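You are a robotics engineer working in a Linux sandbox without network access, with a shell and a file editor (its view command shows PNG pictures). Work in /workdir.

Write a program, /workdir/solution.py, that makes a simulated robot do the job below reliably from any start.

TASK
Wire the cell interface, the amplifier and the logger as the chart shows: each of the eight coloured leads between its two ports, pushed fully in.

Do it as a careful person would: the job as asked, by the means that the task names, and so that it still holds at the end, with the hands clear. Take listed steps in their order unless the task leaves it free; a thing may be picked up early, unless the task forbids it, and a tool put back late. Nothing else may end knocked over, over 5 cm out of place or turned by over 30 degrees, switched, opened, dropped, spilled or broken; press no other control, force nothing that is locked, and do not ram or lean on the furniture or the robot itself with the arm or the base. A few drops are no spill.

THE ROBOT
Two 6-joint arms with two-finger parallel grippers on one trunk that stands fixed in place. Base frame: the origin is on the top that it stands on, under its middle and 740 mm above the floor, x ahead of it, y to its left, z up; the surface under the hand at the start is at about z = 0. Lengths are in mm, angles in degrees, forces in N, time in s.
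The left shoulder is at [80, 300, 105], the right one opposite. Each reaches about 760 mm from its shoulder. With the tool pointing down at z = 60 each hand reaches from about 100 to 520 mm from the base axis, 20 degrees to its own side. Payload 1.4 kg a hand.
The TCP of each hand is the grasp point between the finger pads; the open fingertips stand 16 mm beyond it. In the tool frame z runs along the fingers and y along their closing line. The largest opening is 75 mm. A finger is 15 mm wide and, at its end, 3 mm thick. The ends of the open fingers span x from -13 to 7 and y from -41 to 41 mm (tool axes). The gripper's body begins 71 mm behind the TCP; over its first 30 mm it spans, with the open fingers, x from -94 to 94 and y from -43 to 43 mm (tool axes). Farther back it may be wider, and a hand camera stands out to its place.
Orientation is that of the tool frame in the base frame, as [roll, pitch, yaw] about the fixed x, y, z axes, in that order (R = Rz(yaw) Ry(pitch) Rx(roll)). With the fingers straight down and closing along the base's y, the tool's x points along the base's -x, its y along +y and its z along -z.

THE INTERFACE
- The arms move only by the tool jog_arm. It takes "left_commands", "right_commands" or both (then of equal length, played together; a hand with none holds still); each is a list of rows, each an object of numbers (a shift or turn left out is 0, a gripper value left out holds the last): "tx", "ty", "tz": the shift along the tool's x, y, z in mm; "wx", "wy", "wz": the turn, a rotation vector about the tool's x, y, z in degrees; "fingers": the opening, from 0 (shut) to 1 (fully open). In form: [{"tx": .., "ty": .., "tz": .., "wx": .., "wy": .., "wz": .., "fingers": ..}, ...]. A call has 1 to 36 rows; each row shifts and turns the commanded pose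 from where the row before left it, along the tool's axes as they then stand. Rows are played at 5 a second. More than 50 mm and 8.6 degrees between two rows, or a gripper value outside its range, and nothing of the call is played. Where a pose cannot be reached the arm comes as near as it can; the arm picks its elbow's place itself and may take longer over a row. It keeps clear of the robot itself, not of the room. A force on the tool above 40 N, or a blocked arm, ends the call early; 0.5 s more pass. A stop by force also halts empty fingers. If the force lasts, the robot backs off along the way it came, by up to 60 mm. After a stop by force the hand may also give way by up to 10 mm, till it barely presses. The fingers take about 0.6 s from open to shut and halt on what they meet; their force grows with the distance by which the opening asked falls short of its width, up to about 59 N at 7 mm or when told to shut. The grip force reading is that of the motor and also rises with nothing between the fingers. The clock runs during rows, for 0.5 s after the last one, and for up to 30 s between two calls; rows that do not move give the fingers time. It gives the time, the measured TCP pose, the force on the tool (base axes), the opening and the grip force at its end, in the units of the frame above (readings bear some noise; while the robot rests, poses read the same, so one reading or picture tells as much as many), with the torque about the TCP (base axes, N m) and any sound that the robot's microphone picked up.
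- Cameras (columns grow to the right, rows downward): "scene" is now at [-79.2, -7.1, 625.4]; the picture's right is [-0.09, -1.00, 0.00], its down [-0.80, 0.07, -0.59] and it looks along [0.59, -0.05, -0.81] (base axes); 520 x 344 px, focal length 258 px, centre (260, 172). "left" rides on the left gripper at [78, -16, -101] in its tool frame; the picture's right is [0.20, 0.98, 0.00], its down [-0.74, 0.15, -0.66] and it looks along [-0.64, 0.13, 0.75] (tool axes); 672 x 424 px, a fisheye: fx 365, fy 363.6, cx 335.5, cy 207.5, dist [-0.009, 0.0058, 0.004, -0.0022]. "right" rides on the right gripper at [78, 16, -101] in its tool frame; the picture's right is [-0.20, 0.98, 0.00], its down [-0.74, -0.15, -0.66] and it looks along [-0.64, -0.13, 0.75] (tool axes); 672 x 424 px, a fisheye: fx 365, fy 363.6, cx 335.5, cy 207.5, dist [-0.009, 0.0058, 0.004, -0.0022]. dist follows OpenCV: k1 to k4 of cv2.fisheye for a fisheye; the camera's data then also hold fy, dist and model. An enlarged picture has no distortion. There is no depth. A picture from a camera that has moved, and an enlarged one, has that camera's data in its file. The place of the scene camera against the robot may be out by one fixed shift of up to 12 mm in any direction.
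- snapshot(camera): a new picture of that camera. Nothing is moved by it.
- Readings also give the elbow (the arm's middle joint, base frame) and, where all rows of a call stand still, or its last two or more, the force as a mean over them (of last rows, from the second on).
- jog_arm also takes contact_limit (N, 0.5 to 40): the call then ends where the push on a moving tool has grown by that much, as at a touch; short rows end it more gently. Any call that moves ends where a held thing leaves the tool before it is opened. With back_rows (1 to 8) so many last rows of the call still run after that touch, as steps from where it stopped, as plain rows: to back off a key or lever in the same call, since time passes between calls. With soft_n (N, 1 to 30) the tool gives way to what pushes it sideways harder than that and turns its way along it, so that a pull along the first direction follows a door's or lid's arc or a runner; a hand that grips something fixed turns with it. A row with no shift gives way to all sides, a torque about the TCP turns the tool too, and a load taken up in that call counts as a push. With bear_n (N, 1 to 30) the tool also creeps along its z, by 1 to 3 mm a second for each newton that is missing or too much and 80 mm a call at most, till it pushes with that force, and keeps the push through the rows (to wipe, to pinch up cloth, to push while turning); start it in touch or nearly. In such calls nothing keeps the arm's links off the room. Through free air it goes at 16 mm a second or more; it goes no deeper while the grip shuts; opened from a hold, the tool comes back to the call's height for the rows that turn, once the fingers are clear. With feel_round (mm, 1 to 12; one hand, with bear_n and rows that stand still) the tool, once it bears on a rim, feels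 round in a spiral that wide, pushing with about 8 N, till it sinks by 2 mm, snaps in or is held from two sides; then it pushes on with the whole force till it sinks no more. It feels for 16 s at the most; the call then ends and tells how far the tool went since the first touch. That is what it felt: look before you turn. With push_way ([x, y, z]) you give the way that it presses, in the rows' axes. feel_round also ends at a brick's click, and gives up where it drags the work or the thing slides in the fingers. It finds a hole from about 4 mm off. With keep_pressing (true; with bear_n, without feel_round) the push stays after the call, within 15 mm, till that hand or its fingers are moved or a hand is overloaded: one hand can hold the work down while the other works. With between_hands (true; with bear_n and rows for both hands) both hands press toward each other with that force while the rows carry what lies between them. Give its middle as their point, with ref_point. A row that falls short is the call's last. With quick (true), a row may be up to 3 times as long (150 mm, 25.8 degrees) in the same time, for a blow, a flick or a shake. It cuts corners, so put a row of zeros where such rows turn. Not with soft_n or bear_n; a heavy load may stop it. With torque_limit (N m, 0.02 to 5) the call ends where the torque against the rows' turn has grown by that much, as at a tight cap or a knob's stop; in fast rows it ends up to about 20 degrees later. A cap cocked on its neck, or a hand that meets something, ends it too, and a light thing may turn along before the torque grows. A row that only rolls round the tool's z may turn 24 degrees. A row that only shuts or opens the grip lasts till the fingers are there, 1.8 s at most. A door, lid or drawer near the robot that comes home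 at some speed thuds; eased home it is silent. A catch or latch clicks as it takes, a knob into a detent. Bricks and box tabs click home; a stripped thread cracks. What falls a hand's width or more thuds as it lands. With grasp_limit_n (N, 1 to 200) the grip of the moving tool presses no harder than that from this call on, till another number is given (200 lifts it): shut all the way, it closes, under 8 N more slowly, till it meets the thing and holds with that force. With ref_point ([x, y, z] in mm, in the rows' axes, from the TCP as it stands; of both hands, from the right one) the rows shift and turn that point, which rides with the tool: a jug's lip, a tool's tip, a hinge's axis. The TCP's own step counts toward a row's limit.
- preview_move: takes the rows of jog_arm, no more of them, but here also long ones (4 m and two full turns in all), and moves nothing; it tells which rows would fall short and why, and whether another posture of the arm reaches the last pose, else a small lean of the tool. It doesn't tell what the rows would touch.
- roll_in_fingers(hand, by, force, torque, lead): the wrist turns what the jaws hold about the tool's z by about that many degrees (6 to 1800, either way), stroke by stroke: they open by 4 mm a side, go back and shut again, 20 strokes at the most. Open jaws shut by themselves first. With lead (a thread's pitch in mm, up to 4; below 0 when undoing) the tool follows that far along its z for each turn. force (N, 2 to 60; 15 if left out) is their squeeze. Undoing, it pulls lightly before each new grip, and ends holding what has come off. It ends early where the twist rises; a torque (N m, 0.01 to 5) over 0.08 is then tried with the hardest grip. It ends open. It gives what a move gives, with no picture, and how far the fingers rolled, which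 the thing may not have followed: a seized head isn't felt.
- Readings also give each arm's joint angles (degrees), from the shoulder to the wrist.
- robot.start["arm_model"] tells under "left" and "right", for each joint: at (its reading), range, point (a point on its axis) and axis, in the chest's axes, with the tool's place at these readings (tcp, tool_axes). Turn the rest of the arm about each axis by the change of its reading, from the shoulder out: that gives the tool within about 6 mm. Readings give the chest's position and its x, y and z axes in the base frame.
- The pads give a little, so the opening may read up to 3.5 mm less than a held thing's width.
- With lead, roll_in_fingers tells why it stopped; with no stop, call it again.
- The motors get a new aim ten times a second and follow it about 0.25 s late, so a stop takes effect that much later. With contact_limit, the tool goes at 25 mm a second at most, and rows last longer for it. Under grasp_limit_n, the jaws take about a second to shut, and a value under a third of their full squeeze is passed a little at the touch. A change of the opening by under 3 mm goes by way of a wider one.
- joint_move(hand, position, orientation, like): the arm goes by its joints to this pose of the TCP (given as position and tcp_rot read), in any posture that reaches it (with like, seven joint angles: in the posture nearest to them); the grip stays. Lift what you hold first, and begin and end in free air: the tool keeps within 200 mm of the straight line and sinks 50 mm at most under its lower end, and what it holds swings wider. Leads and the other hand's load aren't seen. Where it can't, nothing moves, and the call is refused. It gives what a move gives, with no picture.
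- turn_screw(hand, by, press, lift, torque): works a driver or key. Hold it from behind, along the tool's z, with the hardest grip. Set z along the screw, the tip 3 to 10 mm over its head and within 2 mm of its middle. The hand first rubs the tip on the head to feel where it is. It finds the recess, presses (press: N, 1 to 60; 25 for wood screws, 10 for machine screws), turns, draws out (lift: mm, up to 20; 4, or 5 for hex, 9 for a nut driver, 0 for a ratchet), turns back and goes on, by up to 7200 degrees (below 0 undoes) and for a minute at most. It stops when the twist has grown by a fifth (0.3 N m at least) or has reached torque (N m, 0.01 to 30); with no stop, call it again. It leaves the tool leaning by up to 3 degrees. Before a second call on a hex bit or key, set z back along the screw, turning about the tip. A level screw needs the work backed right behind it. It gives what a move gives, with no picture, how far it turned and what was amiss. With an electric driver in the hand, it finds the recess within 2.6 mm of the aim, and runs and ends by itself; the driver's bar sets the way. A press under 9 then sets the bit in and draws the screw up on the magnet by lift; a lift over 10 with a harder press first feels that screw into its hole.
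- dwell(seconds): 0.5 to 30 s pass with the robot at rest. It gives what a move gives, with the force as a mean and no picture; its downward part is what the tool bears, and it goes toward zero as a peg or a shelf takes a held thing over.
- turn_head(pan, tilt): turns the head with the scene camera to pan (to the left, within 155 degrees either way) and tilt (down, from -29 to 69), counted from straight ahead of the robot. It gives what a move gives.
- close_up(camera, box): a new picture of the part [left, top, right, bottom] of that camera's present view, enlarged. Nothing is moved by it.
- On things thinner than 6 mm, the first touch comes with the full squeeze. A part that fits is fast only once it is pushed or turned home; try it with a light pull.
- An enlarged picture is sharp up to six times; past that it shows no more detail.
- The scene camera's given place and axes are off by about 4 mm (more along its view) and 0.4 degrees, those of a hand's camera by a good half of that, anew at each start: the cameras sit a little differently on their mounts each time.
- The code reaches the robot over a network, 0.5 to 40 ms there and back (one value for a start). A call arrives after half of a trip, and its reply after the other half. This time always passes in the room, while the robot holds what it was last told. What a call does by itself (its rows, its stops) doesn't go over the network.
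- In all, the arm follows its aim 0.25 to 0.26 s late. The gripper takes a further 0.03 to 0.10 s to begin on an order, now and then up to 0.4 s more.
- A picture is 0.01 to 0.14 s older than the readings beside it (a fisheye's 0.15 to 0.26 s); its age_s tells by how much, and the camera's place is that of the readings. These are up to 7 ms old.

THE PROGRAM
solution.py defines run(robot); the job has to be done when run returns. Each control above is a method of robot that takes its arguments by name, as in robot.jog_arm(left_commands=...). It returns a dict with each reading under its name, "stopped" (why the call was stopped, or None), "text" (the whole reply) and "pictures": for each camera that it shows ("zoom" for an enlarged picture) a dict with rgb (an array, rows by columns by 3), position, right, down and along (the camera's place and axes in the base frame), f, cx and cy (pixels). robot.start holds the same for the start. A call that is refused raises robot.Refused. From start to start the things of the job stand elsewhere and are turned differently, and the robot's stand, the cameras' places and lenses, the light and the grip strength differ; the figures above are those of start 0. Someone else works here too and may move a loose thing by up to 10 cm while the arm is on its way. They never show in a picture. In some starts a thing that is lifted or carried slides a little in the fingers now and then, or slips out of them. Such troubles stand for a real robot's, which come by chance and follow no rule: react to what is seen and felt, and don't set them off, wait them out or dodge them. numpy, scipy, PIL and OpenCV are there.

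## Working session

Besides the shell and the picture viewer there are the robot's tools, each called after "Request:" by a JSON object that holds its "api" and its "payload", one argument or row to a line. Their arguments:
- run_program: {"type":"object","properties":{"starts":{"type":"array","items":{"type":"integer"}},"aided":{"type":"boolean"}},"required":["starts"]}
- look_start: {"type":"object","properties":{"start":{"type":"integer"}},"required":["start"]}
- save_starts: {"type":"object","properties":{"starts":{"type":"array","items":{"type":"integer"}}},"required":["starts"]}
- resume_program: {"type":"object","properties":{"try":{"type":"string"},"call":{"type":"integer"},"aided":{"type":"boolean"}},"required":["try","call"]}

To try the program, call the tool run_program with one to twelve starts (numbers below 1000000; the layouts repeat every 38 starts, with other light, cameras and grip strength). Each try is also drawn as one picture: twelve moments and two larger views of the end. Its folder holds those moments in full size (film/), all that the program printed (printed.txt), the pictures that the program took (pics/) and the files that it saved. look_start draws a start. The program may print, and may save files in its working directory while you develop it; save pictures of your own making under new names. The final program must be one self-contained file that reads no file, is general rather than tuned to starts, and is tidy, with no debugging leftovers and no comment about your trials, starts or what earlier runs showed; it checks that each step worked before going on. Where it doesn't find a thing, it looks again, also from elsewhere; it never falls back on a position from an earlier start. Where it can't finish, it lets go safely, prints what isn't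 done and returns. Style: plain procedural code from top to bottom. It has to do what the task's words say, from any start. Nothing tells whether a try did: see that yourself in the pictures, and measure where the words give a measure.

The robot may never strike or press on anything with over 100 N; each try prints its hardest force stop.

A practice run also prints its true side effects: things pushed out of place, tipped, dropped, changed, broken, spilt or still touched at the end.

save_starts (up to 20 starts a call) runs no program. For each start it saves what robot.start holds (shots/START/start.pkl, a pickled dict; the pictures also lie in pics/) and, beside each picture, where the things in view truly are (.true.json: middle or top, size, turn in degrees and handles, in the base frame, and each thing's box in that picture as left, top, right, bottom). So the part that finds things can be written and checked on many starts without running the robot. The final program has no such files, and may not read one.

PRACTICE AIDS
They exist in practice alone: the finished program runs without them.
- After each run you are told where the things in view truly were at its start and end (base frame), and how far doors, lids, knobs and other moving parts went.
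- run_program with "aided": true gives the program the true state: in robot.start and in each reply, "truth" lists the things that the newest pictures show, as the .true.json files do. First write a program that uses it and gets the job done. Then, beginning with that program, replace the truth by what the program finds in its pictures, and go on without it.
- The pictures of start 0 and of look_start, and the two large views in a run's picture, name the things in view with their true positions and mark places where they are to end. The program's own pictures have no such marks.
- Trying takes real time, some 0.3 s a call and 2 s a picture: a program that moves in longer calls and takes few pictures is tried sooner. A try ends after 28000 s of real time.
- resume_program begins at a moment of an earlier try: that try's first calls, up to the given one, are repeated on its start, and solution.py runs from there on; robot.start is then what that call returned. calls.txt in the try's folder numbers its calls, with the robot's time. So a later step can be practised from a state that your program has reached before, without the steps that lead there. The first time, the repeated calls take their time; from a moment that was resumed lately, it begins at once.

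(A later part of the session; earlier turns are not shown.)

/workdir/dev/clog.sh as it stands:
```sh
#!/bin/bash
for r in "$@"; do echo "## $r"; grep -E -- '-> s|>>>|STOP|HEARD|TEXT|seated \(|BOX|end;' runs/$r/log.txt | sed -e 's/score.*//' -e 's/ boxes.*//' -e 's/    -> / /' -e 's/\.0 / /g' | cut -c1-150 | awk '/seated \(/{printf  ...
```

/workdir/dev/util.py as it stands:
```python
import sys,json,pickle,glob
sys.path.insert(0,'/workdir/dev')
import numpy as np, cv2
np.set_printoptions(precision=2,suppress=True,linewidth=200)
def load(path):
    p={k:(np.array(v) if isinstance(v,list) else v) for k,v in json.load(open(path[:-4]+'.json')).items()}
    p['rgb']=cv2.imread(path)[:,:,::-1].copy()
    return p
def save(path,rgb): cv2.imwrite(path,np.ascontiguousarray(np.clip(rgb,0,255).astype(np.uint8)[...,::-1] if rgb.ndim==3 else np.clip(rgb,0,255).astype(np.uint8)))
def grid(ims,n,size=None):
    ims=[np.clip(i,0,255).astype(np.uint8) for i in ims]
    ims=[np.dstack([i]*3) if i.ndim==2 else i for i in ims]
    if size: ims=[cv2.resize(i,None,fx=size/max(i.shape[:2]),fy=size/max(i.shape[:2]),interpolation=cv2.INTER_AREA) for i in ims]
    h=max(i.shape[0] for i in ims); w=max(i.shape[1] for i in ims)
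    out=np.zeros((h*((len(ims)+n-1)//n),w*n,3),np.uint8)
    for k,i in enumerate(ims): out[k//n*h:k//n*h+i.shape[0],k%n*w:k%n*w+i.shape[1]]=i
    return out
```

Request:
{"api": "run_program", "payload": {
  "starts": [132,113,106,111,140,45,46,47,49,50,51,52]
}}

```text
start 132: the program ran to its end; ended at 1030 s after 754 calls; force stops 0; side effects: none; picture: runs/051_start132/film.png
truly, at the start (base frame, mm): yellow lead middle [137.0, 27.0, 3.0]; yellow plug middle [153.0, 209.0, 7.0], turned -81.0 degrees; yellow plug middle [120.0, -154.0, 7.0], turned -117.0 degrees; purple lead middle [251.0, 93.0, 3.0]; purple plug middle [253.0, 276.0, 7.0], turned -77.0 degrees; purple plug middle [248.0, -89.0, 7.0], turned -112.0 degrees; white lead middle [192.0, 4.0, 3.0]; white plug middle [191.0, 187.0, 7.0], turned -69.0 degrees; white plug middle [191.0, -178.0, 7.0], turned -105.0 degrees; red lead middle [374.0, 84.0, 3.0]; red plug middle [426.0, 259.0, 7.0], turned -62.0 degrees; red plug middle [368.0, -102.0, 7.0], turned -141.0 degrees; green lead middle [233.0, -405.0, 3.0]; green plug middle [231.0, -222.0, 7.0], turned -68.0 degrees; green plug middle [232.0, -587.0, 7.0], turned -105.0 degrees; black lead middle [336.0, -474.0, 3.0]
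truly, at the end (base frame, mm): yellow lead middle [308.0, -60.0, 43.0]; yellow plug middle [399.0, -183.0, 42.0], turned -96.0 degrees; yellow plug middle [370.0, 75.0, 42.0], turned -40.0 degrees; purple lead middle [302.0, -122.0, 24.0]; purple plug middle [399.0, -215.0, 42.0], turned -82.0 degrees; purple plug middle [377.0, -21.0, 42.0], turned 98.0 degrees; white lead middle [298.0, -328.0, 22.0]; white plug middle [399.0, -279.0, 42.0], turned 26.0 degrees; white plug middle [399.0, -373.0, 42.0], turned 142.0 degrees; red lead middle [308.0, 12.0, 20.0]; red plug middle [365.0, 139.0, 42.0], turned -57.0 degrees; red plug middle [399.0, -119.0, 42.0], turned -121.0 degrees; green lead middle [316.0, -32.0, 22.0]; green plug middle [372.0, 43.0, 42.0], turned -58.0 degrees; green plug middle [399.0, -151.0, 42.0], turned 113.0 degrees; black lead middle [303.0, -353.0, 31.0]
all eight leads are fully in

start 113: the program ran to its end; ended at 940 s after 667 calls; force stops 0; side effects: none; picture: runs/051_start113/film.png
truly, at the start (base frame, mm): yellow lead middle [161.0, 68.0, 5.0]; yellow plug middle [217.0, 239.0, 7.0], turned -115.0 degrees; yellow plug middle [107.0, -104.0, 7.0], turned -129.0 degrees; purple lead middle [176.0, 141.0, 3.0]; purple plug middle [171.0, 323.0, 7.0], turned -67.0 degrees; purple plug middle [187.0, -40.0, 7.0], turned -115.0 degrees; white lead middle [290.0, 161.0, 3.0]; white plug middle [293.0, 344.0, 7.0], turned -70.0 degrees; white plug middle [286.0, -21.0, 7.0], turned -106.0 degrees; red lead middle [357.0, 178.0, 3.0]; red plug middle [374.0, 360.0, 7.0], turned -79.0 degrees; red plug middle [338.0, -3.0, 7.0], turned -115.0 degrees; green lead middle [232.0, -408.0, 3.0]; green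 plug middle [247.0, -225.0, 7.0], turned -74.0 degrees; green plug middle [216.0, -589.0, 7.0], turned -110.0 degrees; black lead middle [342.0, -196.0, 4.0]
truly, at the end (base frame, mm): yellow lead middle [321.0, -8.0, 39.0]; yellow plug middle [399.0, -133.0, 42.0], turned -41.0 degrees; yellow plug middle [398.0, 121.0, 42.0], turned -152.0 degrees; purple lead middle [309.0, -70.0, 23.0]; purple plug middle [399.0, -165.0, 42.0], turned 34.0 degrees; purple plug middle [398.0, 25.0, 42.0], turned -130.0 degrees; white lead middle [305.0, -273.0, 20.0]; white plug middle [394.0, -329.0, 42.0], turned 25.0 degrees; white plug middle [398.0, -229.0, 42.0], turned -176.0 degrees; red lead middle [329.0, 58.0, 22.0]; red plug middle [399.0, -69.0, 42.0], turned 51.0 degrees; red plug middle [399.0, 185.0, 42.0], turned 122.0 degrees; green lead middle [309.0, -3.0, 25.0]; green plug middle [399.0, -101.0, 42.0], turned -68.0 degrees; green plug middle [399.0, 89.0, 42.0], turned 88.0 degrees; black lead middle [399.0, -159.0, 13.0]
not done, or not seen to be fully in: black

start 106: the program ran to its end; ended at 1106 s after 803 calls; force stops 0; side effects: none; picture: runs/051_start106/film.png
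truly, at the start (base frame, mm): yellow lead middle [99.0, 87.0, 3.0]; yellow plug middle [147.0, 263.0, 7.0], turned -91.0 degrees; yellow plug middle [50.0, -89.0, 7.0], turned -127.0 degrees; purple lead middle [194.0, 190.0, 3.0]; purple plug middle [202.0, 8.0, 7.0], turned -109.0 degrees; white lead middle [248.0, 199.0, 3.0]; white plug middle [237.0, 382.0, 7.0], turned -66.0 degrees; white plug middle [257.0, 17.0, 7.0], turned -102.0 degrees; red lead middle [297.0, 201.0, 3.0]; red plug middle [281.0, 382.0, 7.0], turned -68.0 degrees; red plug middle [311.0, 19.0, 7.0], turned -105.0 degrees; green lead middle [153.0, -370.0, 3.0]; green plug middle [144.0, -188.0, 7.0], turned -67.0 degrees; green plug middle [160.0, -552.0, 7.0], turned -103.0 degrees; black lead middle [201.0, -295.0, 3.0]; black plug middle [184.0, -113.0, 7.0], turned -64.0 degrees
truly, at the end (base frame, mm): yellow lead middle [277.0, -4.0, 40.0]; yellow plug middle [348.0, -133.0, 42.0], turned 32.0 degrees; yellow plug middle [349.0, 121.0, 42.0], turned -148.0 degrees; purple lead middle [264.0, -71.0, 23.0]; purple plug middle [348.0, -165.0, 42.0], turned 99.0 degrees; purple plug middle [348.0, 25.0, 42.0], turned -134.0 degrees; white lead middle [252.0, -278.0, 20.0]; white plug middle [338.0, -328.0, 41.0], turned 20.0 degrees; white plug middle [348.0, -229.0, 42.0], turned -136.0 degrees; red lead middle [275.0, 58.0, 22.0]; red plug middle [349.0, 185.0, 42.0], turned -15.0 degrees; red plug middle [349.0, -69.0, 42.0], turned -129.0 degrees; green lead middle [259.0, -7.0, 22.0]; green plug middle [349.0, 89.0, 42.0], turned -25.0 degrees; green plug middle [349.0, -101.0, 42.0], turned -133.0 degrees; black lead middle [253.0, -311.0, 20.0]
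all eight leads are fully in

start 111: the program ran to its end; ended at 1010 s after 745 calls; force stops 0; side effects: none; picture: runs/051_start111/film.png
truly, at the start (base frame, mm): yellow lead middle [160.0, 295.0, 3.0]; yellow plug middle [199.0, 473.0, 7.0], turned -88.0 degrees; yellow plug middle [120.0, 117.0, 7.0], turned -124.0 degrees; purple lead middle [256.0, 283.0, 3.0]; purple plug middle [252.0, 465.0, 7.0], turned -75.0 degrees; purple plug middle [258.0, 100.0, 7.0], turned -111.0 degrees; white lead middle [301.0, 260.0, 3.0]; white plug middle [305.0, 443.0, 7.0], turned -71.0 degrees; white plug middle [294.0, 78.0, 7.0], turned -107.0 degrees; red lead middle [348.0, 266.0, 3.0]; red plug middle [367.0, 448.0, 7.0], turned -79.0 degrees; red plug middle [328.0, 85.0, 7.0], turned -116.0 degrees; green lead middle [241.0, -265.0, 3.0]; green plug middle [223.0, -85.0, 7.0], turned -68.0 degrees; green plug middle [256.0, -446.0, 7.0], turned -101.0 degrees; black lead middle [234.0, -157.0, 5.0]
truly, at the end (base frame, mm): yellow lead middle [315.0, 144.0, 31.0]; yellow plug middle [384.0, 276.0, 42.0], turned -116.0 degrees; yellow plug middle [399.0, 17.0, 42.0], turned 32.0 degrees; purple lead middle [315.0, 65.0, 26.0]; purple plug middle [390.0, 180.0, 42.0], turned 64.0 degrees; purple plug middle [399.0, -15.0, 42.0], turned -93.0 degrees; white lead middle [293.0, -123.0, 20.0]; white plug middle [367.0, -174.0, 42.0], turned -69.0 degrees; white plug middle [398.0, -79.0, 42.0], turned -170.0 degrees; red lead middle [321.0, 207.0, 19.0]; red plug middle [399.0, 81.0, 42.0], turned 41.0 degrees; red plug middle [380.0, 339.0, 42.0], turned 142.0 degrees; green lead middle [331.0, 176.0, 31.0]; green plug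 middle [386.0, 244.0, 42.0], turned -69.0 degrees; green plug middle [398.0, 49.0, 42.0], turned -90.0 degrees; black lead middle [283.0, -148.0, 22.0]
all eight leads are fully in

start 140: the program ran to its end; ended at 1034 s after 750 calls; force stops 0; side effects: none; picture: runs/051_start140/film.png
truly, at the start (base frame, mm): yellow lead middle [117.0, -29.0, 3.0]; yellow plug middle [93.0, 152.0, 7.0], turned -68.0 degrees; yellow plug middle [140.0, -210.0, 7.0], turned -104.0 degrees; purple lead middle [216.0, 112.0, 3.0]; purple plug middle [194.0, 293.0, 7.0], turned -69.0 degrees; purple plug middle [238.0, -69.0, 7.0], turned -105.0 degrees; white lead middle [304.0, 141.0, 3.0]; white plug middle [310.0, 324.0, 7.0], turned -71.0 degrees; white plug middle [296.0, -41.0, 7.0], turned -107.0 degrees; red lead middle [396.0, 124.0, 3.0]; red plug middle [437.0, 302.0, 7.0], turned -86.0 degrees; red plug middle [353.0, -54.0, 7.0], turned -123.0 degrees; green lead middle [169.0, -289.0, 3.0]; green plug middle [166.0, -106.0, 7.0], turned -68.0 degrees; green plug middle [170.0, -471.0, 7.0], turned -105.0 degrees; black lead middle [226.0, -303.0, 5.0]
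truly, at the end (base frame, mm): yellow lead middle [324.0, -56.0, 37.0]; yellow plug middle [399.0, -183.0, 42.0], turned 40.0 degrees; yellow plug middle [399.0, 71.0, 42.0], turned 18.0 degrees; purple lead middle [312.0, -120.0, 22.0]; purple plug middle [399.0, -215.0, 42.0], turned 81.0 degrees; purple plug middle [399.0, -25.0, 42.0], turned -117.0 degrees; white lead middle [301.0, -323.0, 19.0]; white plug middle [385.0, -379.0, 42.0], turned 1.0 degrees; white plug middle [398.0, -279.0, 42.0], turned 153.0 degrees; red lead middle [327.0, 9.0, 26.0]; red plug middle [399.0, -119.0, 42.0], turned 3.0 degrees; red plug middle [399.0, 135.0, 42.0], turned 113.0 degrees; green lead middle [307.0, -57.0, 25.0]; green plug middle [399.0, 39.0, 42.0], turned -176.0 degrees; green plug middle [399.0, -151.0, 42.0], turned -121.0 degrees; black lead middle [289.0, -352.0, 22.0]
all eight leads are fully in

start 45: the program ran to its end; ended at 999 s after 740 calls; force stops 0; side effects: none; picture: runs/051_start45/film.png
truly, at the start (base frame, mm): yellow lead middle [177.0, 141.0, 6.0]; yellow plug middle [189.0, 324.0, 7.0], turned -30.0 degrees; yellow plug middle [151.0, -39.0, 7.0], turned -178.0 degrees; purple lead middle [214.0, 220.0, 3.0]; purple plug middle [260.0, 397.0, 7.0], turned -89.0 degrees; purple plug middle [167.0, 44.0, 7.0], turned 98.0 degrees; white lead middle [305.0, 210.0, 3.0]; white plug middle [304.0, 393.0, 7.0], turned -69.0 degrees; white plug middle [304.0, 28.0, 7.0], turned -106.0 degrees; red lead middle [387.0, 198.0, 3.0]; red plug middle [439.0, 374.0, 7.0], turned -86.0 degrees; red plug middle [348.0, 20.0, 7.0], turned -127.0 degrees; green lead middle [193.0, -300.0, 3.0]; green plug middle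 [161.0, -118.0, 7.0], turned -62.0 degrees; green plug middle [195.0, -481.0, 7.0], turned -84.0 degrees; black lead middle [225.0, -189.0, 6.0]
truly, at the end (base frame, mm): yellow lead middle [335.0, 37.0, 25.0]; yellow plug middle [398.0, -83.0, 42.0], turned 40.0 degrees; yellow plug middle [398.0, 171.0, 42.0], turned -157.0 degrees; purple lead middle [317.0, -34.0, 24.0]; purple plug middle [398.0, 75.0, 42.0], turned 81.0 degrees; purple plug middle [398.0, -115.0, 42.0], turned -122.0 degrees; white lead middle [305.0, -227.0, 27.0]; white plug middle [398.0, -273.0, 42.0], turned 28.0 degrees; white plug middle [399.0, -179.0, 42.0], turned -106.0 degrees; red lead middle [323.0, 108.0, 20.0]; red plug middle [399.0, 235.0, 42.0], turned 59.0 degrees; red plug middle [399.0, -19.0, 42.0], turned -94.0 degrees; green lead middle [312.0, 45.0, 35.0]; green plug middle [399.0, -51.0, 42.0], turned -13.0 degrees; green plug middle [398.0, 139.0, 42.0], turned -124.0 degrees; black lead middle [298.0, -261.0, 22.0]
all eight leads are fully in

start 46: the program ran to its end; ended at 1095 s after 803 calls; force stops 0; side effects: none; picture: runs/051_start46/film.png
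truly, at the start (base frame, mm): yellow lead middle [157.0, 17.0, 3.0]; yellow plug middle [125.0, 197.0, 7.0], turned -66.0 degrees; yellow plug middle [187.0, -163.0, 7.0], turned -102.0 degrees; purple lead middle [265.0, 115.0, 3.0]; purple plug middle [261.0, 297.0, 7.0], turned -75.0 degrees; purple plug middle [268.0, -68.0, 7.0], turned -110.0 degrees; white lead middle [358.0, 108.0, 3.0]; white plug middle [410.0, 282.0, 7.0], turned -76.0 degrees; white plug middle [305.0, -66.0, 7.0], turned -124.0 degrees; red lead middle [372.0, 75.0, 4.0]; red plug middle [370.0, 255.0, 7.0], turned -88.0 degrees; red plug middle [374.0, -106.0, 7.0], turned -128.0 degrees; green lead middle [176.0, -364.0, 4.0]; green plug middle [134.0, -186.0, 7.0], turned 63.0 degrees; green plug middle [225.0, -542.0, 7.0], turned -69.0 degrees; black lead middle [221.0, -376.0, 3.0]
truly, at the end (base frame, mm): yellow lead middle [326.0, -49.0, 36.0]; yellow plug middle [399.0, -183.0, 42.0], turned 79.0 degrees; yellow plug middle [395.0, 85.0, 42.0], turned -128.0 degrees; purple lead middle [315.0, -123.0, 27.0]; purple plug middle [391.0, -11.0, 42.0], turned 38.0 degrees; purple plug middle [398.0, -215.0, 42.0], turned -100.0 degrees; white lead middle [289.0, -326.0, 20.0]; white plug middle [398.0, -279.0, 42.0], turned 56.0 degrees; white plug middle [378.0, -382.0, 42.0], turned 170.0 degrees; red lead middle [330.0, 14.0, 25.0]; red plug middle [399.0, -119.0, 42.0], turned 37.0 degrees; red plug middle [398.0, 149.0, 42.0], turned -105.0 degrees; green lead middle [307.0, -48.0, 27.0]; green plug middle [398.0, -151.0, 42.0], turned 179.0 degrees; green plug middle [394.0, 53.0, 42.0], turned 27.0 degrees; black lead middle [298.0, -364.0, 25.0]
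red lead: the panel is not seen well
red lead: the panel is not seen well
all eight leads are fully in

start 47: the program ran to its end; ended at 979 s after 743 calls; force stops 0; side effects: none; picture: runs/051_start47/film.png
truly, at the start (base frame, mm): yellow lead middle [132.0, 182.0, 3.0]; yellow plug middle [111.0, 0.0, 7.0], turned -118.0 degrees; purple lead middle [189.0, 142.0, 3.0]; purple plug middle [190.0, 325.0, 7.0], turned -76.0 degrees; purple plug middle [186.0, -40.0, 7.0], turned -112.0 degrees; white lead middle [308.0, 236.0, 3.0]; white plug middle [313.0, 419.0, 7.0], turned -71.0 degrees; white plug middle [301.0, 54.0, 7.0], turned -107.0 degrees; red lead middle [381.0, 179.0, 3.0]; red plug middle [385.0, 362.0, 7.0], turned -70.0 degrees; red plug middle [387.0, -3.0, 7.0], turned -113.0 degrees; green lead middle [179.0, -266.0, 3.0]; green plug middle [129.0, -90.0, 7.0], turned -54.0 degrees; green plug middle [226.0, -442.0, 7.0], turned -90.0 degrees; black lead middle [262.0, -200.0, 4.0]; black plug middle [259.0, -17.0, 7.0], turned -60.0 degrees
truly, at the end (base frame, mm): yellow lead middle [319.0, 45.0, 38.0]; yellow plug middle [399.0, -83.0, 42.0], turned 147.0 degrees; yellow plug middle [387.0, 175.0, 42.0], turned 153.0 degrees; purple lead middle [305.0, -22.0, 24.0]; purple plug middle [399.0, -115.0, 42.0], turned 69.0 degrees; purple plug middle [389.0, 79.0, 42.0], turned -106.0 degrees; white lead middle [307.0, -228.0, 21.0]; white plug middle [399.0, -273.0, 42.0], turned 8.0 degrees; white plug middle [398.0, -179.0, 42.0], turned -129.0 degrees; red lead middle [320.0, 108.0, 21.0]; red plug middle [386.0, 238.0, 42.0], turned -68.0 degrees; red plug middle [399.0, -19.0, 42.0], turned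 -174.0 degrees; green lead middle [302.0, 43.0, 26.0]; green plug middle [387.0, 143.0, 42.0], turned 35.0 degrees; green plug middle [398.0, -51.0, 42.0], turned 173.0 degrees; black lead middle [307.0, -259.0, 22.0]
all eight leads are fully in

start 49: the program ran to its end; ended at 983 s after 742 calls; force stops 0; side effects: none; picture: runs/051_start49/film.png
truly, at the start (base frame, mm): yellow lead middle [129.0, 111.0, 3.0]; yellow plug middle [153.0, 292.0, 7.0], turned -84.0 degrees; yellow plug middle [103.0, -70.0, 7.0], turned -119.0 degrees; purple lead middle [182.0, 74.0, 3.0]; purple plug middle [188.0, 256.0, 7.0], turned -78.0 degrees; purple plug middle [175.0, -108.0, 7.0], turned -113.0 degrees; white lead middle [280.0, 127.0, 3.0]; white plug middle [292.0, 310.0, 7.0], turned -73.0 degrees; white plug middle [267.0, -54.0, 7.0], turned -109.0 degrees; red lead middle [404.0, 192.0, 3.0]; red plug middle [460.0, 366.0, 7.0], turned -94.0 degrees; red plug middle [351.0, 15.0, 7.0], turned -121.0 degrees; green lead middle [227.0, -308.0, 3.0]; green plug middle [229.0, -126.0, 7.0], turned -70.0 degrees; green plug middle [222.0, -491.0, 7.0], turned -106.0 degrees; black lead middle [271.0, -314.0, 3.0]
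truly, at the end (base frame, mm): yellow lead middle [318.0, -6.0, 32.0]; yellow plug middle [390.0, 127.0, 42.0], turned 40.0 degrees; yellow plug middle [399.0, -133.0, 42.0], turned 114.0 degrees; purple lead middle [310.0, -68.0, 27.0]; purple plug middle [398.0, -165.0, 42.0], turned 62.0 degrees; purple plug middle [395.0, 31.0, 42.0], turned -146.0 degrees; white lead middle [306.0, -277.0, 26.0]; white plug middle [398.0, -323.0, 42.0], turned -6.0 degrees; white plug middle [399.0, -229.0, 42.0], turned -165.0 degrees; red lead middle [322.0, 59.0, 25.0]; red plug middle [398.0, -69.0, 42.0], turned -19.0 degrees; red plug middle [387.0, 191.0, 42.0], turned 108.0 degrees; green lead middle [305.0, -6.0, 22.0]; green plug middle [392.0, 95.0, 42.0], turned 61.0 degrees; green plug middle [398.0, -101.0, 42.0], turned 171.0 degrees; black lead middle [298.0, -311.0, 21.0]
all eight leads are fully in

start 50: the program ran to its end; ended at 1052 s after 752 calls; force stops 0; side effects: none; picture: runs/051_start50/film.png
truly, at the start (base frame, mm): yellow lead middle [213.0, 328.0, 6.0]; yellow plug middle [215.0, 508.0, 7.0], turned -24.0 degrees; yellow plug middle [195.0, 152.0, 7.0], turned -106.0 degrees; purple lead middle [243.0, 263.0, 3.0]; purple plug middle [249.0, 447.0, 7.0], turned 39.0 degrees; purple plug middle [221.0, 79.0, 7.0], turned 171.0 degrees; white lead middle [294.0, 293.0, 3.0]; white plug middle [285.0, 476.0, 7.0], turned -66.0 degrees; white plug middle [302.0, 111.0, 7.0], turned -103.0 degrees; red lead middle [221.0, 267.0, 5.0]; red plug middle [263.0, 92.0, 7.0], turned -93.0 degrees; green lead middle [270.0, -269.0, 3.0]; green plug middle [213.0, -96.0, 7.0], turned -51.0 degrees; green plug middle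 [325.0, -443.0, 7.0], turned -87.0 degrees; black lead middle [173.0, -112.0, 3.0]; black plug middle [190.0, 70.0, 7.0], turned -75.0 degrees
truly, at the end (base frame, mm): yellow lead middle [328.0, 148.0, 39.0]; yellow plug middle [399.0, 271.0, 42.0], turned 66.0 degrees; yellow plug middle [399.0, 17.0, 42.0], turned -97.0 degrees; purple lead middle [308.0, 80.0, 23.0]; purple plug middle [398.0, 175.0, 42.0], turned -65.0 degrees; purple plug middle [399.0, -15.0, 42.0], turned 138.0 degrees; white lead middle [308.0, -128.0, 19.0]; white plug middle [399.0, -173.0, 42.0], turned -7.0 degrees; white plug middle [398.0, -79.0, 42.0], turned -124.0 degrees; red lead middle [320.0, 208.0, 42.0]; red plug middle [399.0, 81.0, 42.0], turned -90.0 degrees; red plug middle [399.0, 335.0, 42.0], turned 118.0 degrees; green lead middle [321.0, 162.0, 22.0]; green plug middle [398.0, 239.0, 42.0], turned -74.0 degrees; green plug middle [399.0, 49.0, 42.0], turned 104.0 degrees; black lead middle [298.0, -160.0, 22.0]
all eight leads are fully in

start 51: the program ran to its end; ended at 1041 s after 746 calls; force stops 0; side effects: none; picture: runs/051_start51/film.png
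truly, at the start (base frame, mm): yellow lead middle [132.0, 267.0, 3.0]; yellow plug middle [130.0, 449.0, 7.0], turned -74.0 degrees; yellow plug middle [131.0, 84.0, 7.0], turned 170.0 degrees; purple lead middle [190.0, 296.0, 3.0]; purple plug middle [259.0, 466.0, 7.0], turned -106.0 degrees; purple plug middle [143.0, 117.0, 7.0], turned -55.0 degrees; white lead middle [389.0, 312.0, 3.0]; white plug middle [394.0, 494.0, 7.0], turned -71.0 degrees; white plug middle [383.0, 129.0, 7.0], turned -107.0 degrees; red lead middle [217.0, 262.0, 4.0]; red plug middle [291.0, 95.0, 7.0], turned -174.0 degrees; green lead middle [244.0, -254.0, 3.0]; green plug middle [199.0, -77.0, 7.0], turned -55.0 degrees; green plug middle [287.0, -431.0, 7.0], turned -91.0 degrees; black lead middle [184.0, -91.0, 3.0]; black plug middle [217.0, 89.0, 7.0], turned -80.0 degrees
truly, at the end (base frame, mm): yellow lead middle [325.0, 145.0, 37.0]; yellow plug middle [399.0, 17.0, 42.0], turned -18.0 degrees; yellow plug middle [399.0, 271.0, 42.0], turned -46.0 degrees; purple lead middle [320.0, 61.0, 30.0]; purple plug middle [399.0, 175.0, 42.0], turned 77.0 degrees; purple plug middle [398.0, -15.0, 42.0], turned -127.0 degrees; white lead middle [301.0, -131.0, 24.0]; white plug middle [399.0, -173.0, 42.0], turned 25.0 degrees; white plug middle [398.0, -79.0, 42.0], turned -142.0 degrees; red lead middle [323.0, 209.0, 35.0]; red plug middle [399.0, 81.0, 42.0], turned 38.0 degrees; red plug middle [399.0, 335.0, 42.0], turned -100.0 degrees; green lead middle [318.0, 159.0, 24.0]; green plug middle [399.0, 239.0, 42.0], turned -85.0 degrees; green plug middle [399.0, 49.0, 42.0], turned 108.0 degrees; black lead middle [298.0, -157.0, 22.0]
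all eight leads are fully in

start 52: the program ran to its end; ended at 1627 s after 1106 calls; force stops 0; side effects: none; picture: runs/051_start52/film.png
truly, at the start (base frame, mm): yellow lead middle [186.0, 216.0, 8.0]; yellow plug middle [187.0, 31.0, 7.0], turned -85.0 degrees; purple lead middle [158.0, 141.0, 3.0]; purple plug middle [187.0, 321.0, 7.0], turned -118.0 degrees; purple plug middle [127.0, -39.0, 7.0], turned -118.0 degrees; white lead middle [325.0, 187.0, 3.0]; white plug middle [381.0, 363.0, 7.0], turned -92.0 degrees; white plug middle [285.0, 7.0, 7.0], turned 151.0 degrees; red lead middle [342.0, 185.0, 4.0]; red plug middle [334.0, 367.0, 7.0], turned -63.0 degrees; red plug middle [353.0, 5.0, 7.0], turned 180.0 degrees; green lead middle [231.0, -357.0, 3.0]; green plug middle [186.0, -181.0, 7.0], turned -50.0 degrees; green plug middle [296.0, -529.0, 7.0], turned -111.0 degrees; black lead middle [363.0, -362.0, 3.0]; black plug middle [378.0, -180.0, 7.0], turned -75.0 degrees
truly, at the end (base frame, mm): yellow lead middle [323.0, 41.0, 39.0]; yellow plug middle [399.0, -83.0, 42.0], turned -24.0 degrees; yellow plug middle [398.0, 171.0, 42.0], turned 152.0 degrees; purple lead middle [309.0, -22.0, 25.0]; purple plug middle [398.0, -115.0, 42.0], turned -16.0 degrees; purple plug middle [398.0, 75.0, 42.0], turned -174.0 degrees; white lead middle [299.0, -223.0, 26.0]; white plug middle [385.0, -275.0, 42.0], turned 41.0 degrees; white plug middle [398.0, -179.0, 42.0], turned -145.0 degrees; red lead middle [329.0, 108.0, 19.0]; red plug middle [399.0, -19.0, 42.0], turned 46.0 degrees; red plug middle [399.0, 235.0, 42.0], turned 157.0 degrees; green lead middle [313.0, 37.0, 23.0]; green plug middle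 [399.0, -51.0, 42.0], turned -18.0 degrees; green plug middle [399.0, 139.0, 42.0], turned -123.0 degrees; black lead middle [290.0, -251.0, 21.0]
all eight leads are fully in
```

```bash
cd /workdir && rm -rf parts_051 && cp -r parts parts_051 && cp solution.py tmp/solution_051.py && dev/clog.sh 051_start113 051_start52
```

```text
## 051_start113

[44 t53] s2 blue [ 386. -488.] -90 right grasp 12 42 cost 2167 port (1, 5) land 245 59 77 cpu 2.5 =>13.06
[83 t112] s3 blue [266.  40.] 81 right grasp 0 42 cost 1 port (0, 4)  cpu 0.6 =>13.71
[120 t156] s4 red [374. 357.] 84 left grasp 0 42 cost 2244 port (1, 1) land 301 192 65 cpu 2.9 =>13.46
[161 t214] s5 red [300. 196.] 72 left grasp -12 42 cost 44 port (0, 0)  cpu 1.1 =>13.64
[198 t258] s6 orange [ 318. -538.] -87 right grasp 0 42 cost 2478 port (1, 0) land 300 -293 -65 cpu 4.6 =>13.40
[236 t315] s7 orange [ 306. -289.] -66 right grasp 0 42 cost 1 port (0, 1)  cpu 1.4 =>13.59
[272 t364] s8 green [ 249. -227.] 84 right grasp 0 42 cost 2832 port (1, 2) land 262 -354 -73 cpu 5.1 =>12.97
[313 t425] s9 green [ 267. -373.] -78 right grasp 0 42 cost 1 port (0, 3)  cpu 0.6 =>13.16
[350 t474] s10 white [294. 340.] 84 left grasp 0 42 cost 2917 MOVE to [177.6 -94.8] -105 land 270 250 75 cpu 3.6
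[377 t525] s11 white [254. 252.] 75 right grasp 0 42 cost 1055 port (1, 6) land 207 -468 -85 cpu 0.8 =>12.84
[419 t586] s12 white [ 201. -459.] -93 right grasp 0 42 cost 0 port (2, 0)  cpu 0.6 =>13.02
[458 t632] s13 purple [196. -36.] -78 left grasp 0 42 cost 3105 port (0, 5) land 316 285 61 cpu 2.8 =>12.73
[503 t694] s14 purple [341. 280.] 54 left grasp 0 42 cost 0 port (1, 4)  cpu 0.9 =>12.44
[559 t763] s15 yellow [213. 264.] 69 right grasp 0 42 cost 3200 port (1, 3) land 186 103 89 cpu 3.1 =>12.86
[597 t820] s16 yellow [220. 100.] 75 right grasp 0 42 cost 0 port (0, 2)  cpu 1.1 =>13.11
[667 t940] >>> not done, or not seen to be fully in: black
[667 t940] end; real 1698 s, cpu 128 s
## 051_start52

[46 t53] s2 blue [348. -82.] 96 right grasp 0 42 cost 2194 port (1, 5) land 256 105 73 cpu 2.0 =>13.00
[85 t113] s3 blue [266. 105.] 57 right grasp 0 42 cost 0 port (0, 4)  cpu 0.5 =>13.45
[121 t153] s4 black [ 331. -541.] -93 right grasp 0 42 cost 2263 port (2, 1) land 216 -54 77 cpu 0.9 =>13.24
[162 t209] s5 black [236. -29.] 84 right grasp 0 42 cost 0 port (1, 7)  cpu 0.7 =>13.43
[198 t253] s6 red [337. 357.] 84 left grasp 0 42 cost 2304 port (1, 1) land 294 235 65 cpu 1.3 =>13.48
[236 t308] s7 red [303. 232.] 63 left grasp 0 42 cost 1 port (0, 0)  cpu 0.6 =>13.64
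[276 t353] s8 white [384. 354.] 60 left grasp 0 42 cost 2672 MOVE to [177.6 -94.8] -105 land 270 250 75 cpu 4.5
[303 t403] s9 white [264. 244.] 69 right grasp 0 42 cost 1063 port (1, 6) land 327 -440 -57 cpu 1.2 =>13.13
[344 t462] s10 white [ 330. -424.] -54 right grasp 0 42 cost 0 port (2, 0)  cpu 0.8 =>12.88
[387 t510] s11 green [ 279. -525.] -72 right grasp 0 42 cost 2880 port (0, 3) land 186 -101 -89 cpu 3.4 =>13.47
[427 t568] s12 green [ 188. -130.] -102 left grasp 0 42 cost 1 port (1, 2)  cpu 0.6 =>13.48
[466 t615] s13 orange [ 267. -456.] -90 right grasp 0 42 cost 2832 MOVE to [ 190. -100.] 90 land 190 -457 -90 cpu 1.9
[493 t662] s14 orange [ 190. -101.] 90 right grasp 0 42 cost 1355 MOVE to [ 190. -457.] -90 land 190 -100 90 cpu 1.8
[520 t711] s15 orange [ 183. -115.] 81 right grasp 0 42 cost 1509 MOVE to [ 190. -100.] 90 land 190 -457 -90 cpu 1.5
[546 t756] s16 orange [ 180. -446.] -96 right grasp 0 42 cost 1638 MOVE to [ 190. -457.] -90 land 190 -100 90 cpu 2.0
[572 t801] s17 orange [ 222. -118.] 72 right grasp 0 42 cost 1802 MOVE to [ 190. -100.] 90 land 190 -457 -90 cpu 2.1
[598 t847] s18 orange [ 176. -450.] -90 right grasp 0 42 cost 1942 MOVE to [ 190. -457.] -90 land 190 -100 90 cpu 2.1
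[624 t892] s19 orange [ 175. -119.] 78 right grasp 0 22 cost 2090 MOVE to [ 190. -457.] -90 land 190 -100 90 cpu 2.0
[651 t943] s20 orange [ 178. -112.] 84 right grasp 0 42 cost 2217 MOVE to [ 190. -100.] 90 land 190 -457 -90 cpu 1.7
[678 t989] s21 orange [ 188. -448.] -90 right grasp 0 42 cost 2402 MOVE to [ 190. -100.] 90 land 190 -457 -90 cpu 1.7
[705 t1038] s22 orange [ 188. -450.] -90 right grasp 0 42 cost 2524 MOVE to [ 190. -100.] 90 land 190 -457 -90 cpu 2.0
[732 t1088] s23 orange [ 189. -101.] 87 right grasp 0 42 cost 2696 MOVE to [ 190. -457.] -90 land 190 -100 90 cpu 1.7
[759 t1137] s24 orange [ 196. -460.] -87 right grasp 0 42 cost 2837 MOVE to [ 190. -457.] -90 land 190 -100 90 cpu 2.0
[785 t1182] s25 orange [ 194. -460.] -90 right grasp 0 42 cost 2955 MOVE to [ 190. -100.] 90 land 190 -457 -90 cpu 1.7
[812 t1231] s26 orange [ 198. -448.] -93 right grasp 0 42 cost 2775 port (1, 0) land 219 -240 -81 cpu 2.1 =>13.41
[850 t1287] s27 orange [ 231. -101.] -82 left grasp 0 42 cost 916 DRAW to [217.4  27.8] -82  cpu 1.4
[857 t1301] STOP stopped in row 4 (left hand): the force on the tool changed by as much as was asked; the commanded pose now li
[874 t1318] s28 orange [ 162. -221.] -114 left grasp 0 42 cost 54 port (0, 1)  cpu 1.5 =>13.46
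[911 t1365] s29 yellow [184.  34.] -87 left grasp 0 42 cost 3089 port (0, 2) land 187 -68 -89 cpu 1.6 =>12.87
[953 t1430] s30 yellow [206. -55.] -90 left grasp 0 42 cost 1 port (1, 3)  cpu 0.7 =>13.40
[990 t1474] s31 purple [124. -35.] -99 left grasp 0 42 cost 3214 port (0, 5) land 316 328 61 cpu 1.2 =>12.95
[1034 t1534] s32 purple [335. 324.] 57 left grasp 0 42 cost 0 port (1, 4)  cpu 0.7 =>12.84 =>13.54 =>13.57 =>13.20 =>13.50 =>13.37 =>13.11 =>13.29 =>13.36 =>13.34 =>13.34 =>13.01 =>13.17 =>13.18 =>13.42 =>13.12 =>13.39
[1106 t1627] >>> all eight leads are fully in
[1106 t1627] end; real 2606 s, cpu 176 s
```

```bash
cd /workdir && cat dev/mtops.py; python dev/mtops.py 2 051_start113:1 051_start113:2 051_start113:3 051_start113:7 051_start113:9 051_start113:17; tail -20 runs/051_start113/log.txt | cut -c1-200
```

```text
# usage: mtops.py cols run:step ...   top views of several runs, centred on the rack
import sys,glob,cv2,pickle
sys.path.insert(0,'/workdir/dev')
from util import *
ims=[]
for a in sys.argv[2:]:
    d,s=a.split(':'); d='/workdir/runs/'+d
    wall=int(pickle.load(open(d+'/view%02d.pkl'%max(2,int(s)),'rb'))['job']['wall'])
    im=cv2.imread(glob.glob(d+'/d*_s%02d_top.jpg'%int(s))[0])[60:,max(0,780-wall-1180):780-wall,::-1].copy()
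    cv2.putText(im,a[4:],(5,25),0,0.9,(255,255,0),2); ims.append(im)
g=grid(ims,int(sys.argv[1])); k=min(1,1600/g.shape[1])
save('/workdir/tmp/a.jpg',cv2.resize(g,None,fx=k,fy=k,interpolation=cv2.INTER_AREA))
[622 t858]   PRESS 13.7 0  read [11.9  1.2  0.1] [0.1 0.6 0.4] F [-0.5 -0.3  1.3]
[626 t861]   port (0, 2) off [-1.1  0.2  0.9  0.4 -0.3  0.2] share 1.00
[626 t861]   seated (0, 2) depth 13.11 score 0.61
[637 t868] == step 17 seated 14 plugs bla(398,-276,96|1.68) bla(394,30,87|1.50)
[639 t878] == step 17 seated 14 plugs 
[641 t881] == step 17 seated 14 plugs 
[643 t886] == step 17 seated 14 plugs 
[645 t890] == step 17 seated 14 plugs bla(395,-15,69|1.39)
[647 t894] == step 17 seated 14 plugs 
[649 t897] == step 17 seated 14 plugs 
[651 t900] == step 17 seated 14 plugs 
[654 t912] == step 17 seated 14 plugs 
[656 t915] == step 17 seated 14 plugs 
[658 t920] == step 17 seated 14 plugs 
[660 t924] == step 17 seated 14 plugs bla(389,-78,-93|1.32)
[662 t928] == step 17 seated 14 plugs 
[664 t931] == step 17 seated 14 plugs 
[666 t934] == step 17 seated 14 plugs 
[667 t940] >>> not done, or not seen to be fully in: black
[667 t940] end; real 1698 s, cpu 128 s boxes [ 407.6  187.8    0.3  410.1  -34.6    0.4  408.6 -327.3   -8.9]
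```

View /workdir/tmp/a.jpg

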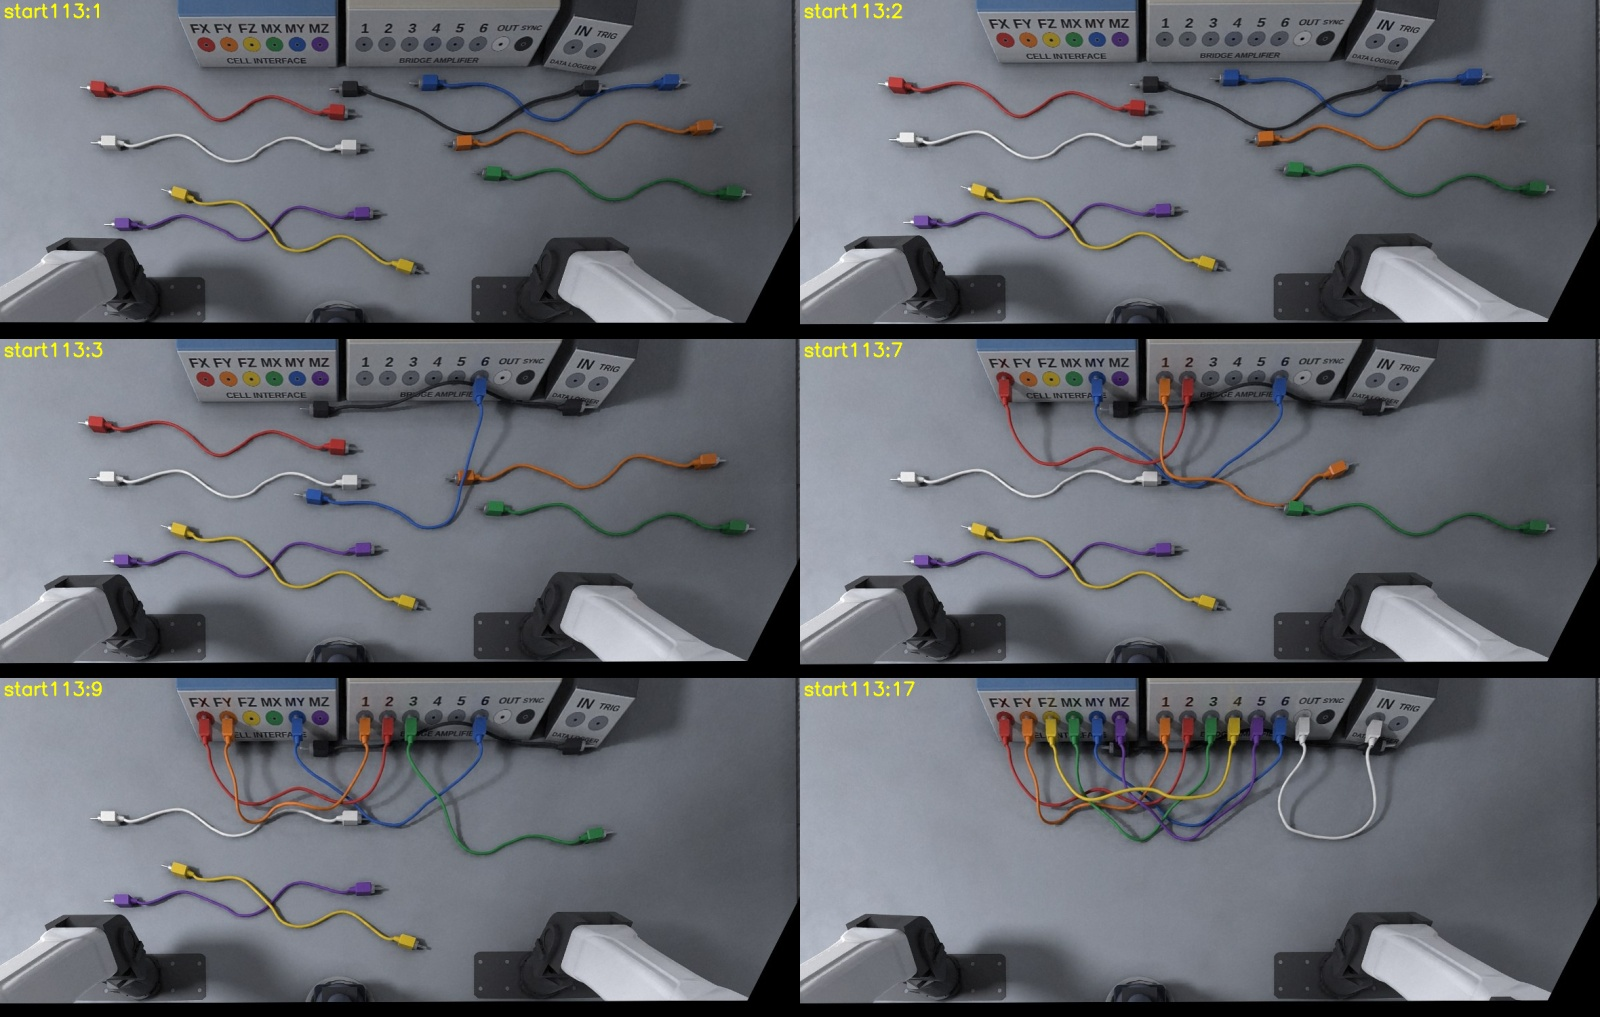

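```bash
cd /workdir && ls runs/051_start113 | grep _s02_; grep -n -A28 -- '-> s2 ' runs/051_start113/log.txt | cut -c1-170; python - <<'E'
import sys,glob,cv2
sys.path.insert(0,'dev')
from util import *
fs=[f for f in sorted(glob.glob('runs/051_start113/d*_s02_*.jpg')) if 'top' not in f]
ims=[cv2.resize(cv2.imread(f)[...,::-1],(400,400)) for f in fs][:12]
save('tmp/a.jpg',grid(ims,4))
E
```

```text
d0012_s02_top.jpg
d0013_s02_pick_plug.jpg
d0014_s02_sight_both.jpg
d0015_s02_sight_both.jpg
d0016_s02_sight_both.jpg
d0017_s02_inspect.jpg
14:[44 t53]    -> s2 blue [ 386. -488.] -90 right grasp 12 42 cost 2167 port (1, 5) land 245 59 77 cpu 2.5
15-[46 t64]   lying off [ 0.4  3.2 -1.9 -0.8 -0.6  1. ] score 0.72
16-[52 t72]   shut 13.3 off [-0.   0.3 -0.4] z 5.1
17-[52 t72]   bring pivot [ 384.5 -182.     7. ]
18-[57 t90]   port (1, 5) off [ 0.9 -0.6 -0.5  0.2 -0.9  0.4] share 0.91
19-[57 t90]   tip [-19.2  -1.1  13.6] rot [ 0.1  2.8 -0.6] slip [-0.3 -0.7  1.9  1.7] sh 0.68 0.91
20-[60 t93]   tip [-4.3 -0.7 -0.7] rot [0.  1.6 0.1] slip [ 0.2 -0.1 -0.1  1.8] sh 0.66 0.95
21-[61 t95]   PRESS 8 3  read [ 6.6 -0.4 -0.3] [0.2 0.2 0.1] F [-4.4  1.3  2.3]
22-[62 t95]   tip [ 7.8 -0.1 -0.9] rot [ 0.4 -0.8  0.6] slip [ 1.7 -0.1 -0.3 -0.8] sh 0.73 0.93
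23-[63 t97]   PRESS 11 7  read [10.1 -0.3  0.3] [0.2 0.1 0.1] F [-11.6  -1.5   4.5]
24-[64 t98]   PRESS 11 10  read [11.4 -0.2  0.3] [-0.  -0.1 -0.1] F [-10.8  -1.3   6. ]
25-[65 t99]   PRESS 11 13  read [12.6 -0.4  0.4] [ 0.1 -0.3 -0.3] F [-9.9  0.2  6.9]
26-[66 t100]   PRESS 11 16 SNAP read [14.1 -0.3  0.7] [ 0.3 -0.6 -0.3] F [-9.   1.1  5.5]
27-[67 t100]   PRESS 13.7 16  read [14.8 -0.8  0.1] [ 0.3 -0.2 -0.3] F [-19.3  -1.1   9.3]
28-[68 t102]   PRESS 13.7 0  read [13.3  1.3 -0.1] [0.3 0.  0.2] F [1.  0.4 1.9]
29-[72 t106]   port (1, 5) off [-0.4 -0.9 -0.7 -0.3  0.1  0. ] share 0.94
30-[72 t106]   seated (1, 5) depth 13.06 score 0.65
31-[83 t112] == step 3 seated 1 plugs blu(266,40,81|2.12)
32-[83 t112]    -> s3 blue [266.  40.] 81 right grasp 0 42 cost 1 port (0, 4)  cpu 0.6
33-[85 t121]   lying off [-2.2  4.   3.3  0.3 -1.   1.6] score 0.67
34-[91 t129]   shut 12.9 off [-0.8 -0.  -0.4] z 10.3
35-[91 t129]   bring pivot [ 346.6 -194.5   41. ]
36-[95 t136]   port (0, 4) off [-1.8  0.   3.4  0.7 -0.5  0.1] share 1.00
37-[95 t136]   tip [-15.2  -0.8   9.8] rot [-1.3 -0.2  0. ] slip [ 1.8 -0.5 -0.2 -0.6] sh 0.69 1.00
38-[98 t138]   tip [-4.3 -0.8 -0.4] rot [-0.3 -0.5  0.1] slip [ 0.3 -0.  -0.  -0.1] sh 0.64 1.00
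39-[99 t140]   PRESS 8 3  read [ 8.  -0.9  1.1] [ 0.1 -0.2 -0.2] F [-3.4  1.4  0.2]
40-[100 t140]   tip [6.6 0.2 0.4] rot [ 0.1 -0.3 -0.1] slip [-0.2  0.   0.1 -0.2] sh 0.68 1.00
41-[101 t142]   PRESS 11 7  read [ 9.6 -1.2 -0.6] [-0.2  0.3  0.3] F [-11.4  -2.9   4.4]
42-[102 t143]   PRESS 11 10  read [12.9 -1.3 -0.6] [-0.   0.2  0.1] F [-10.7  -2.    5.6]
```

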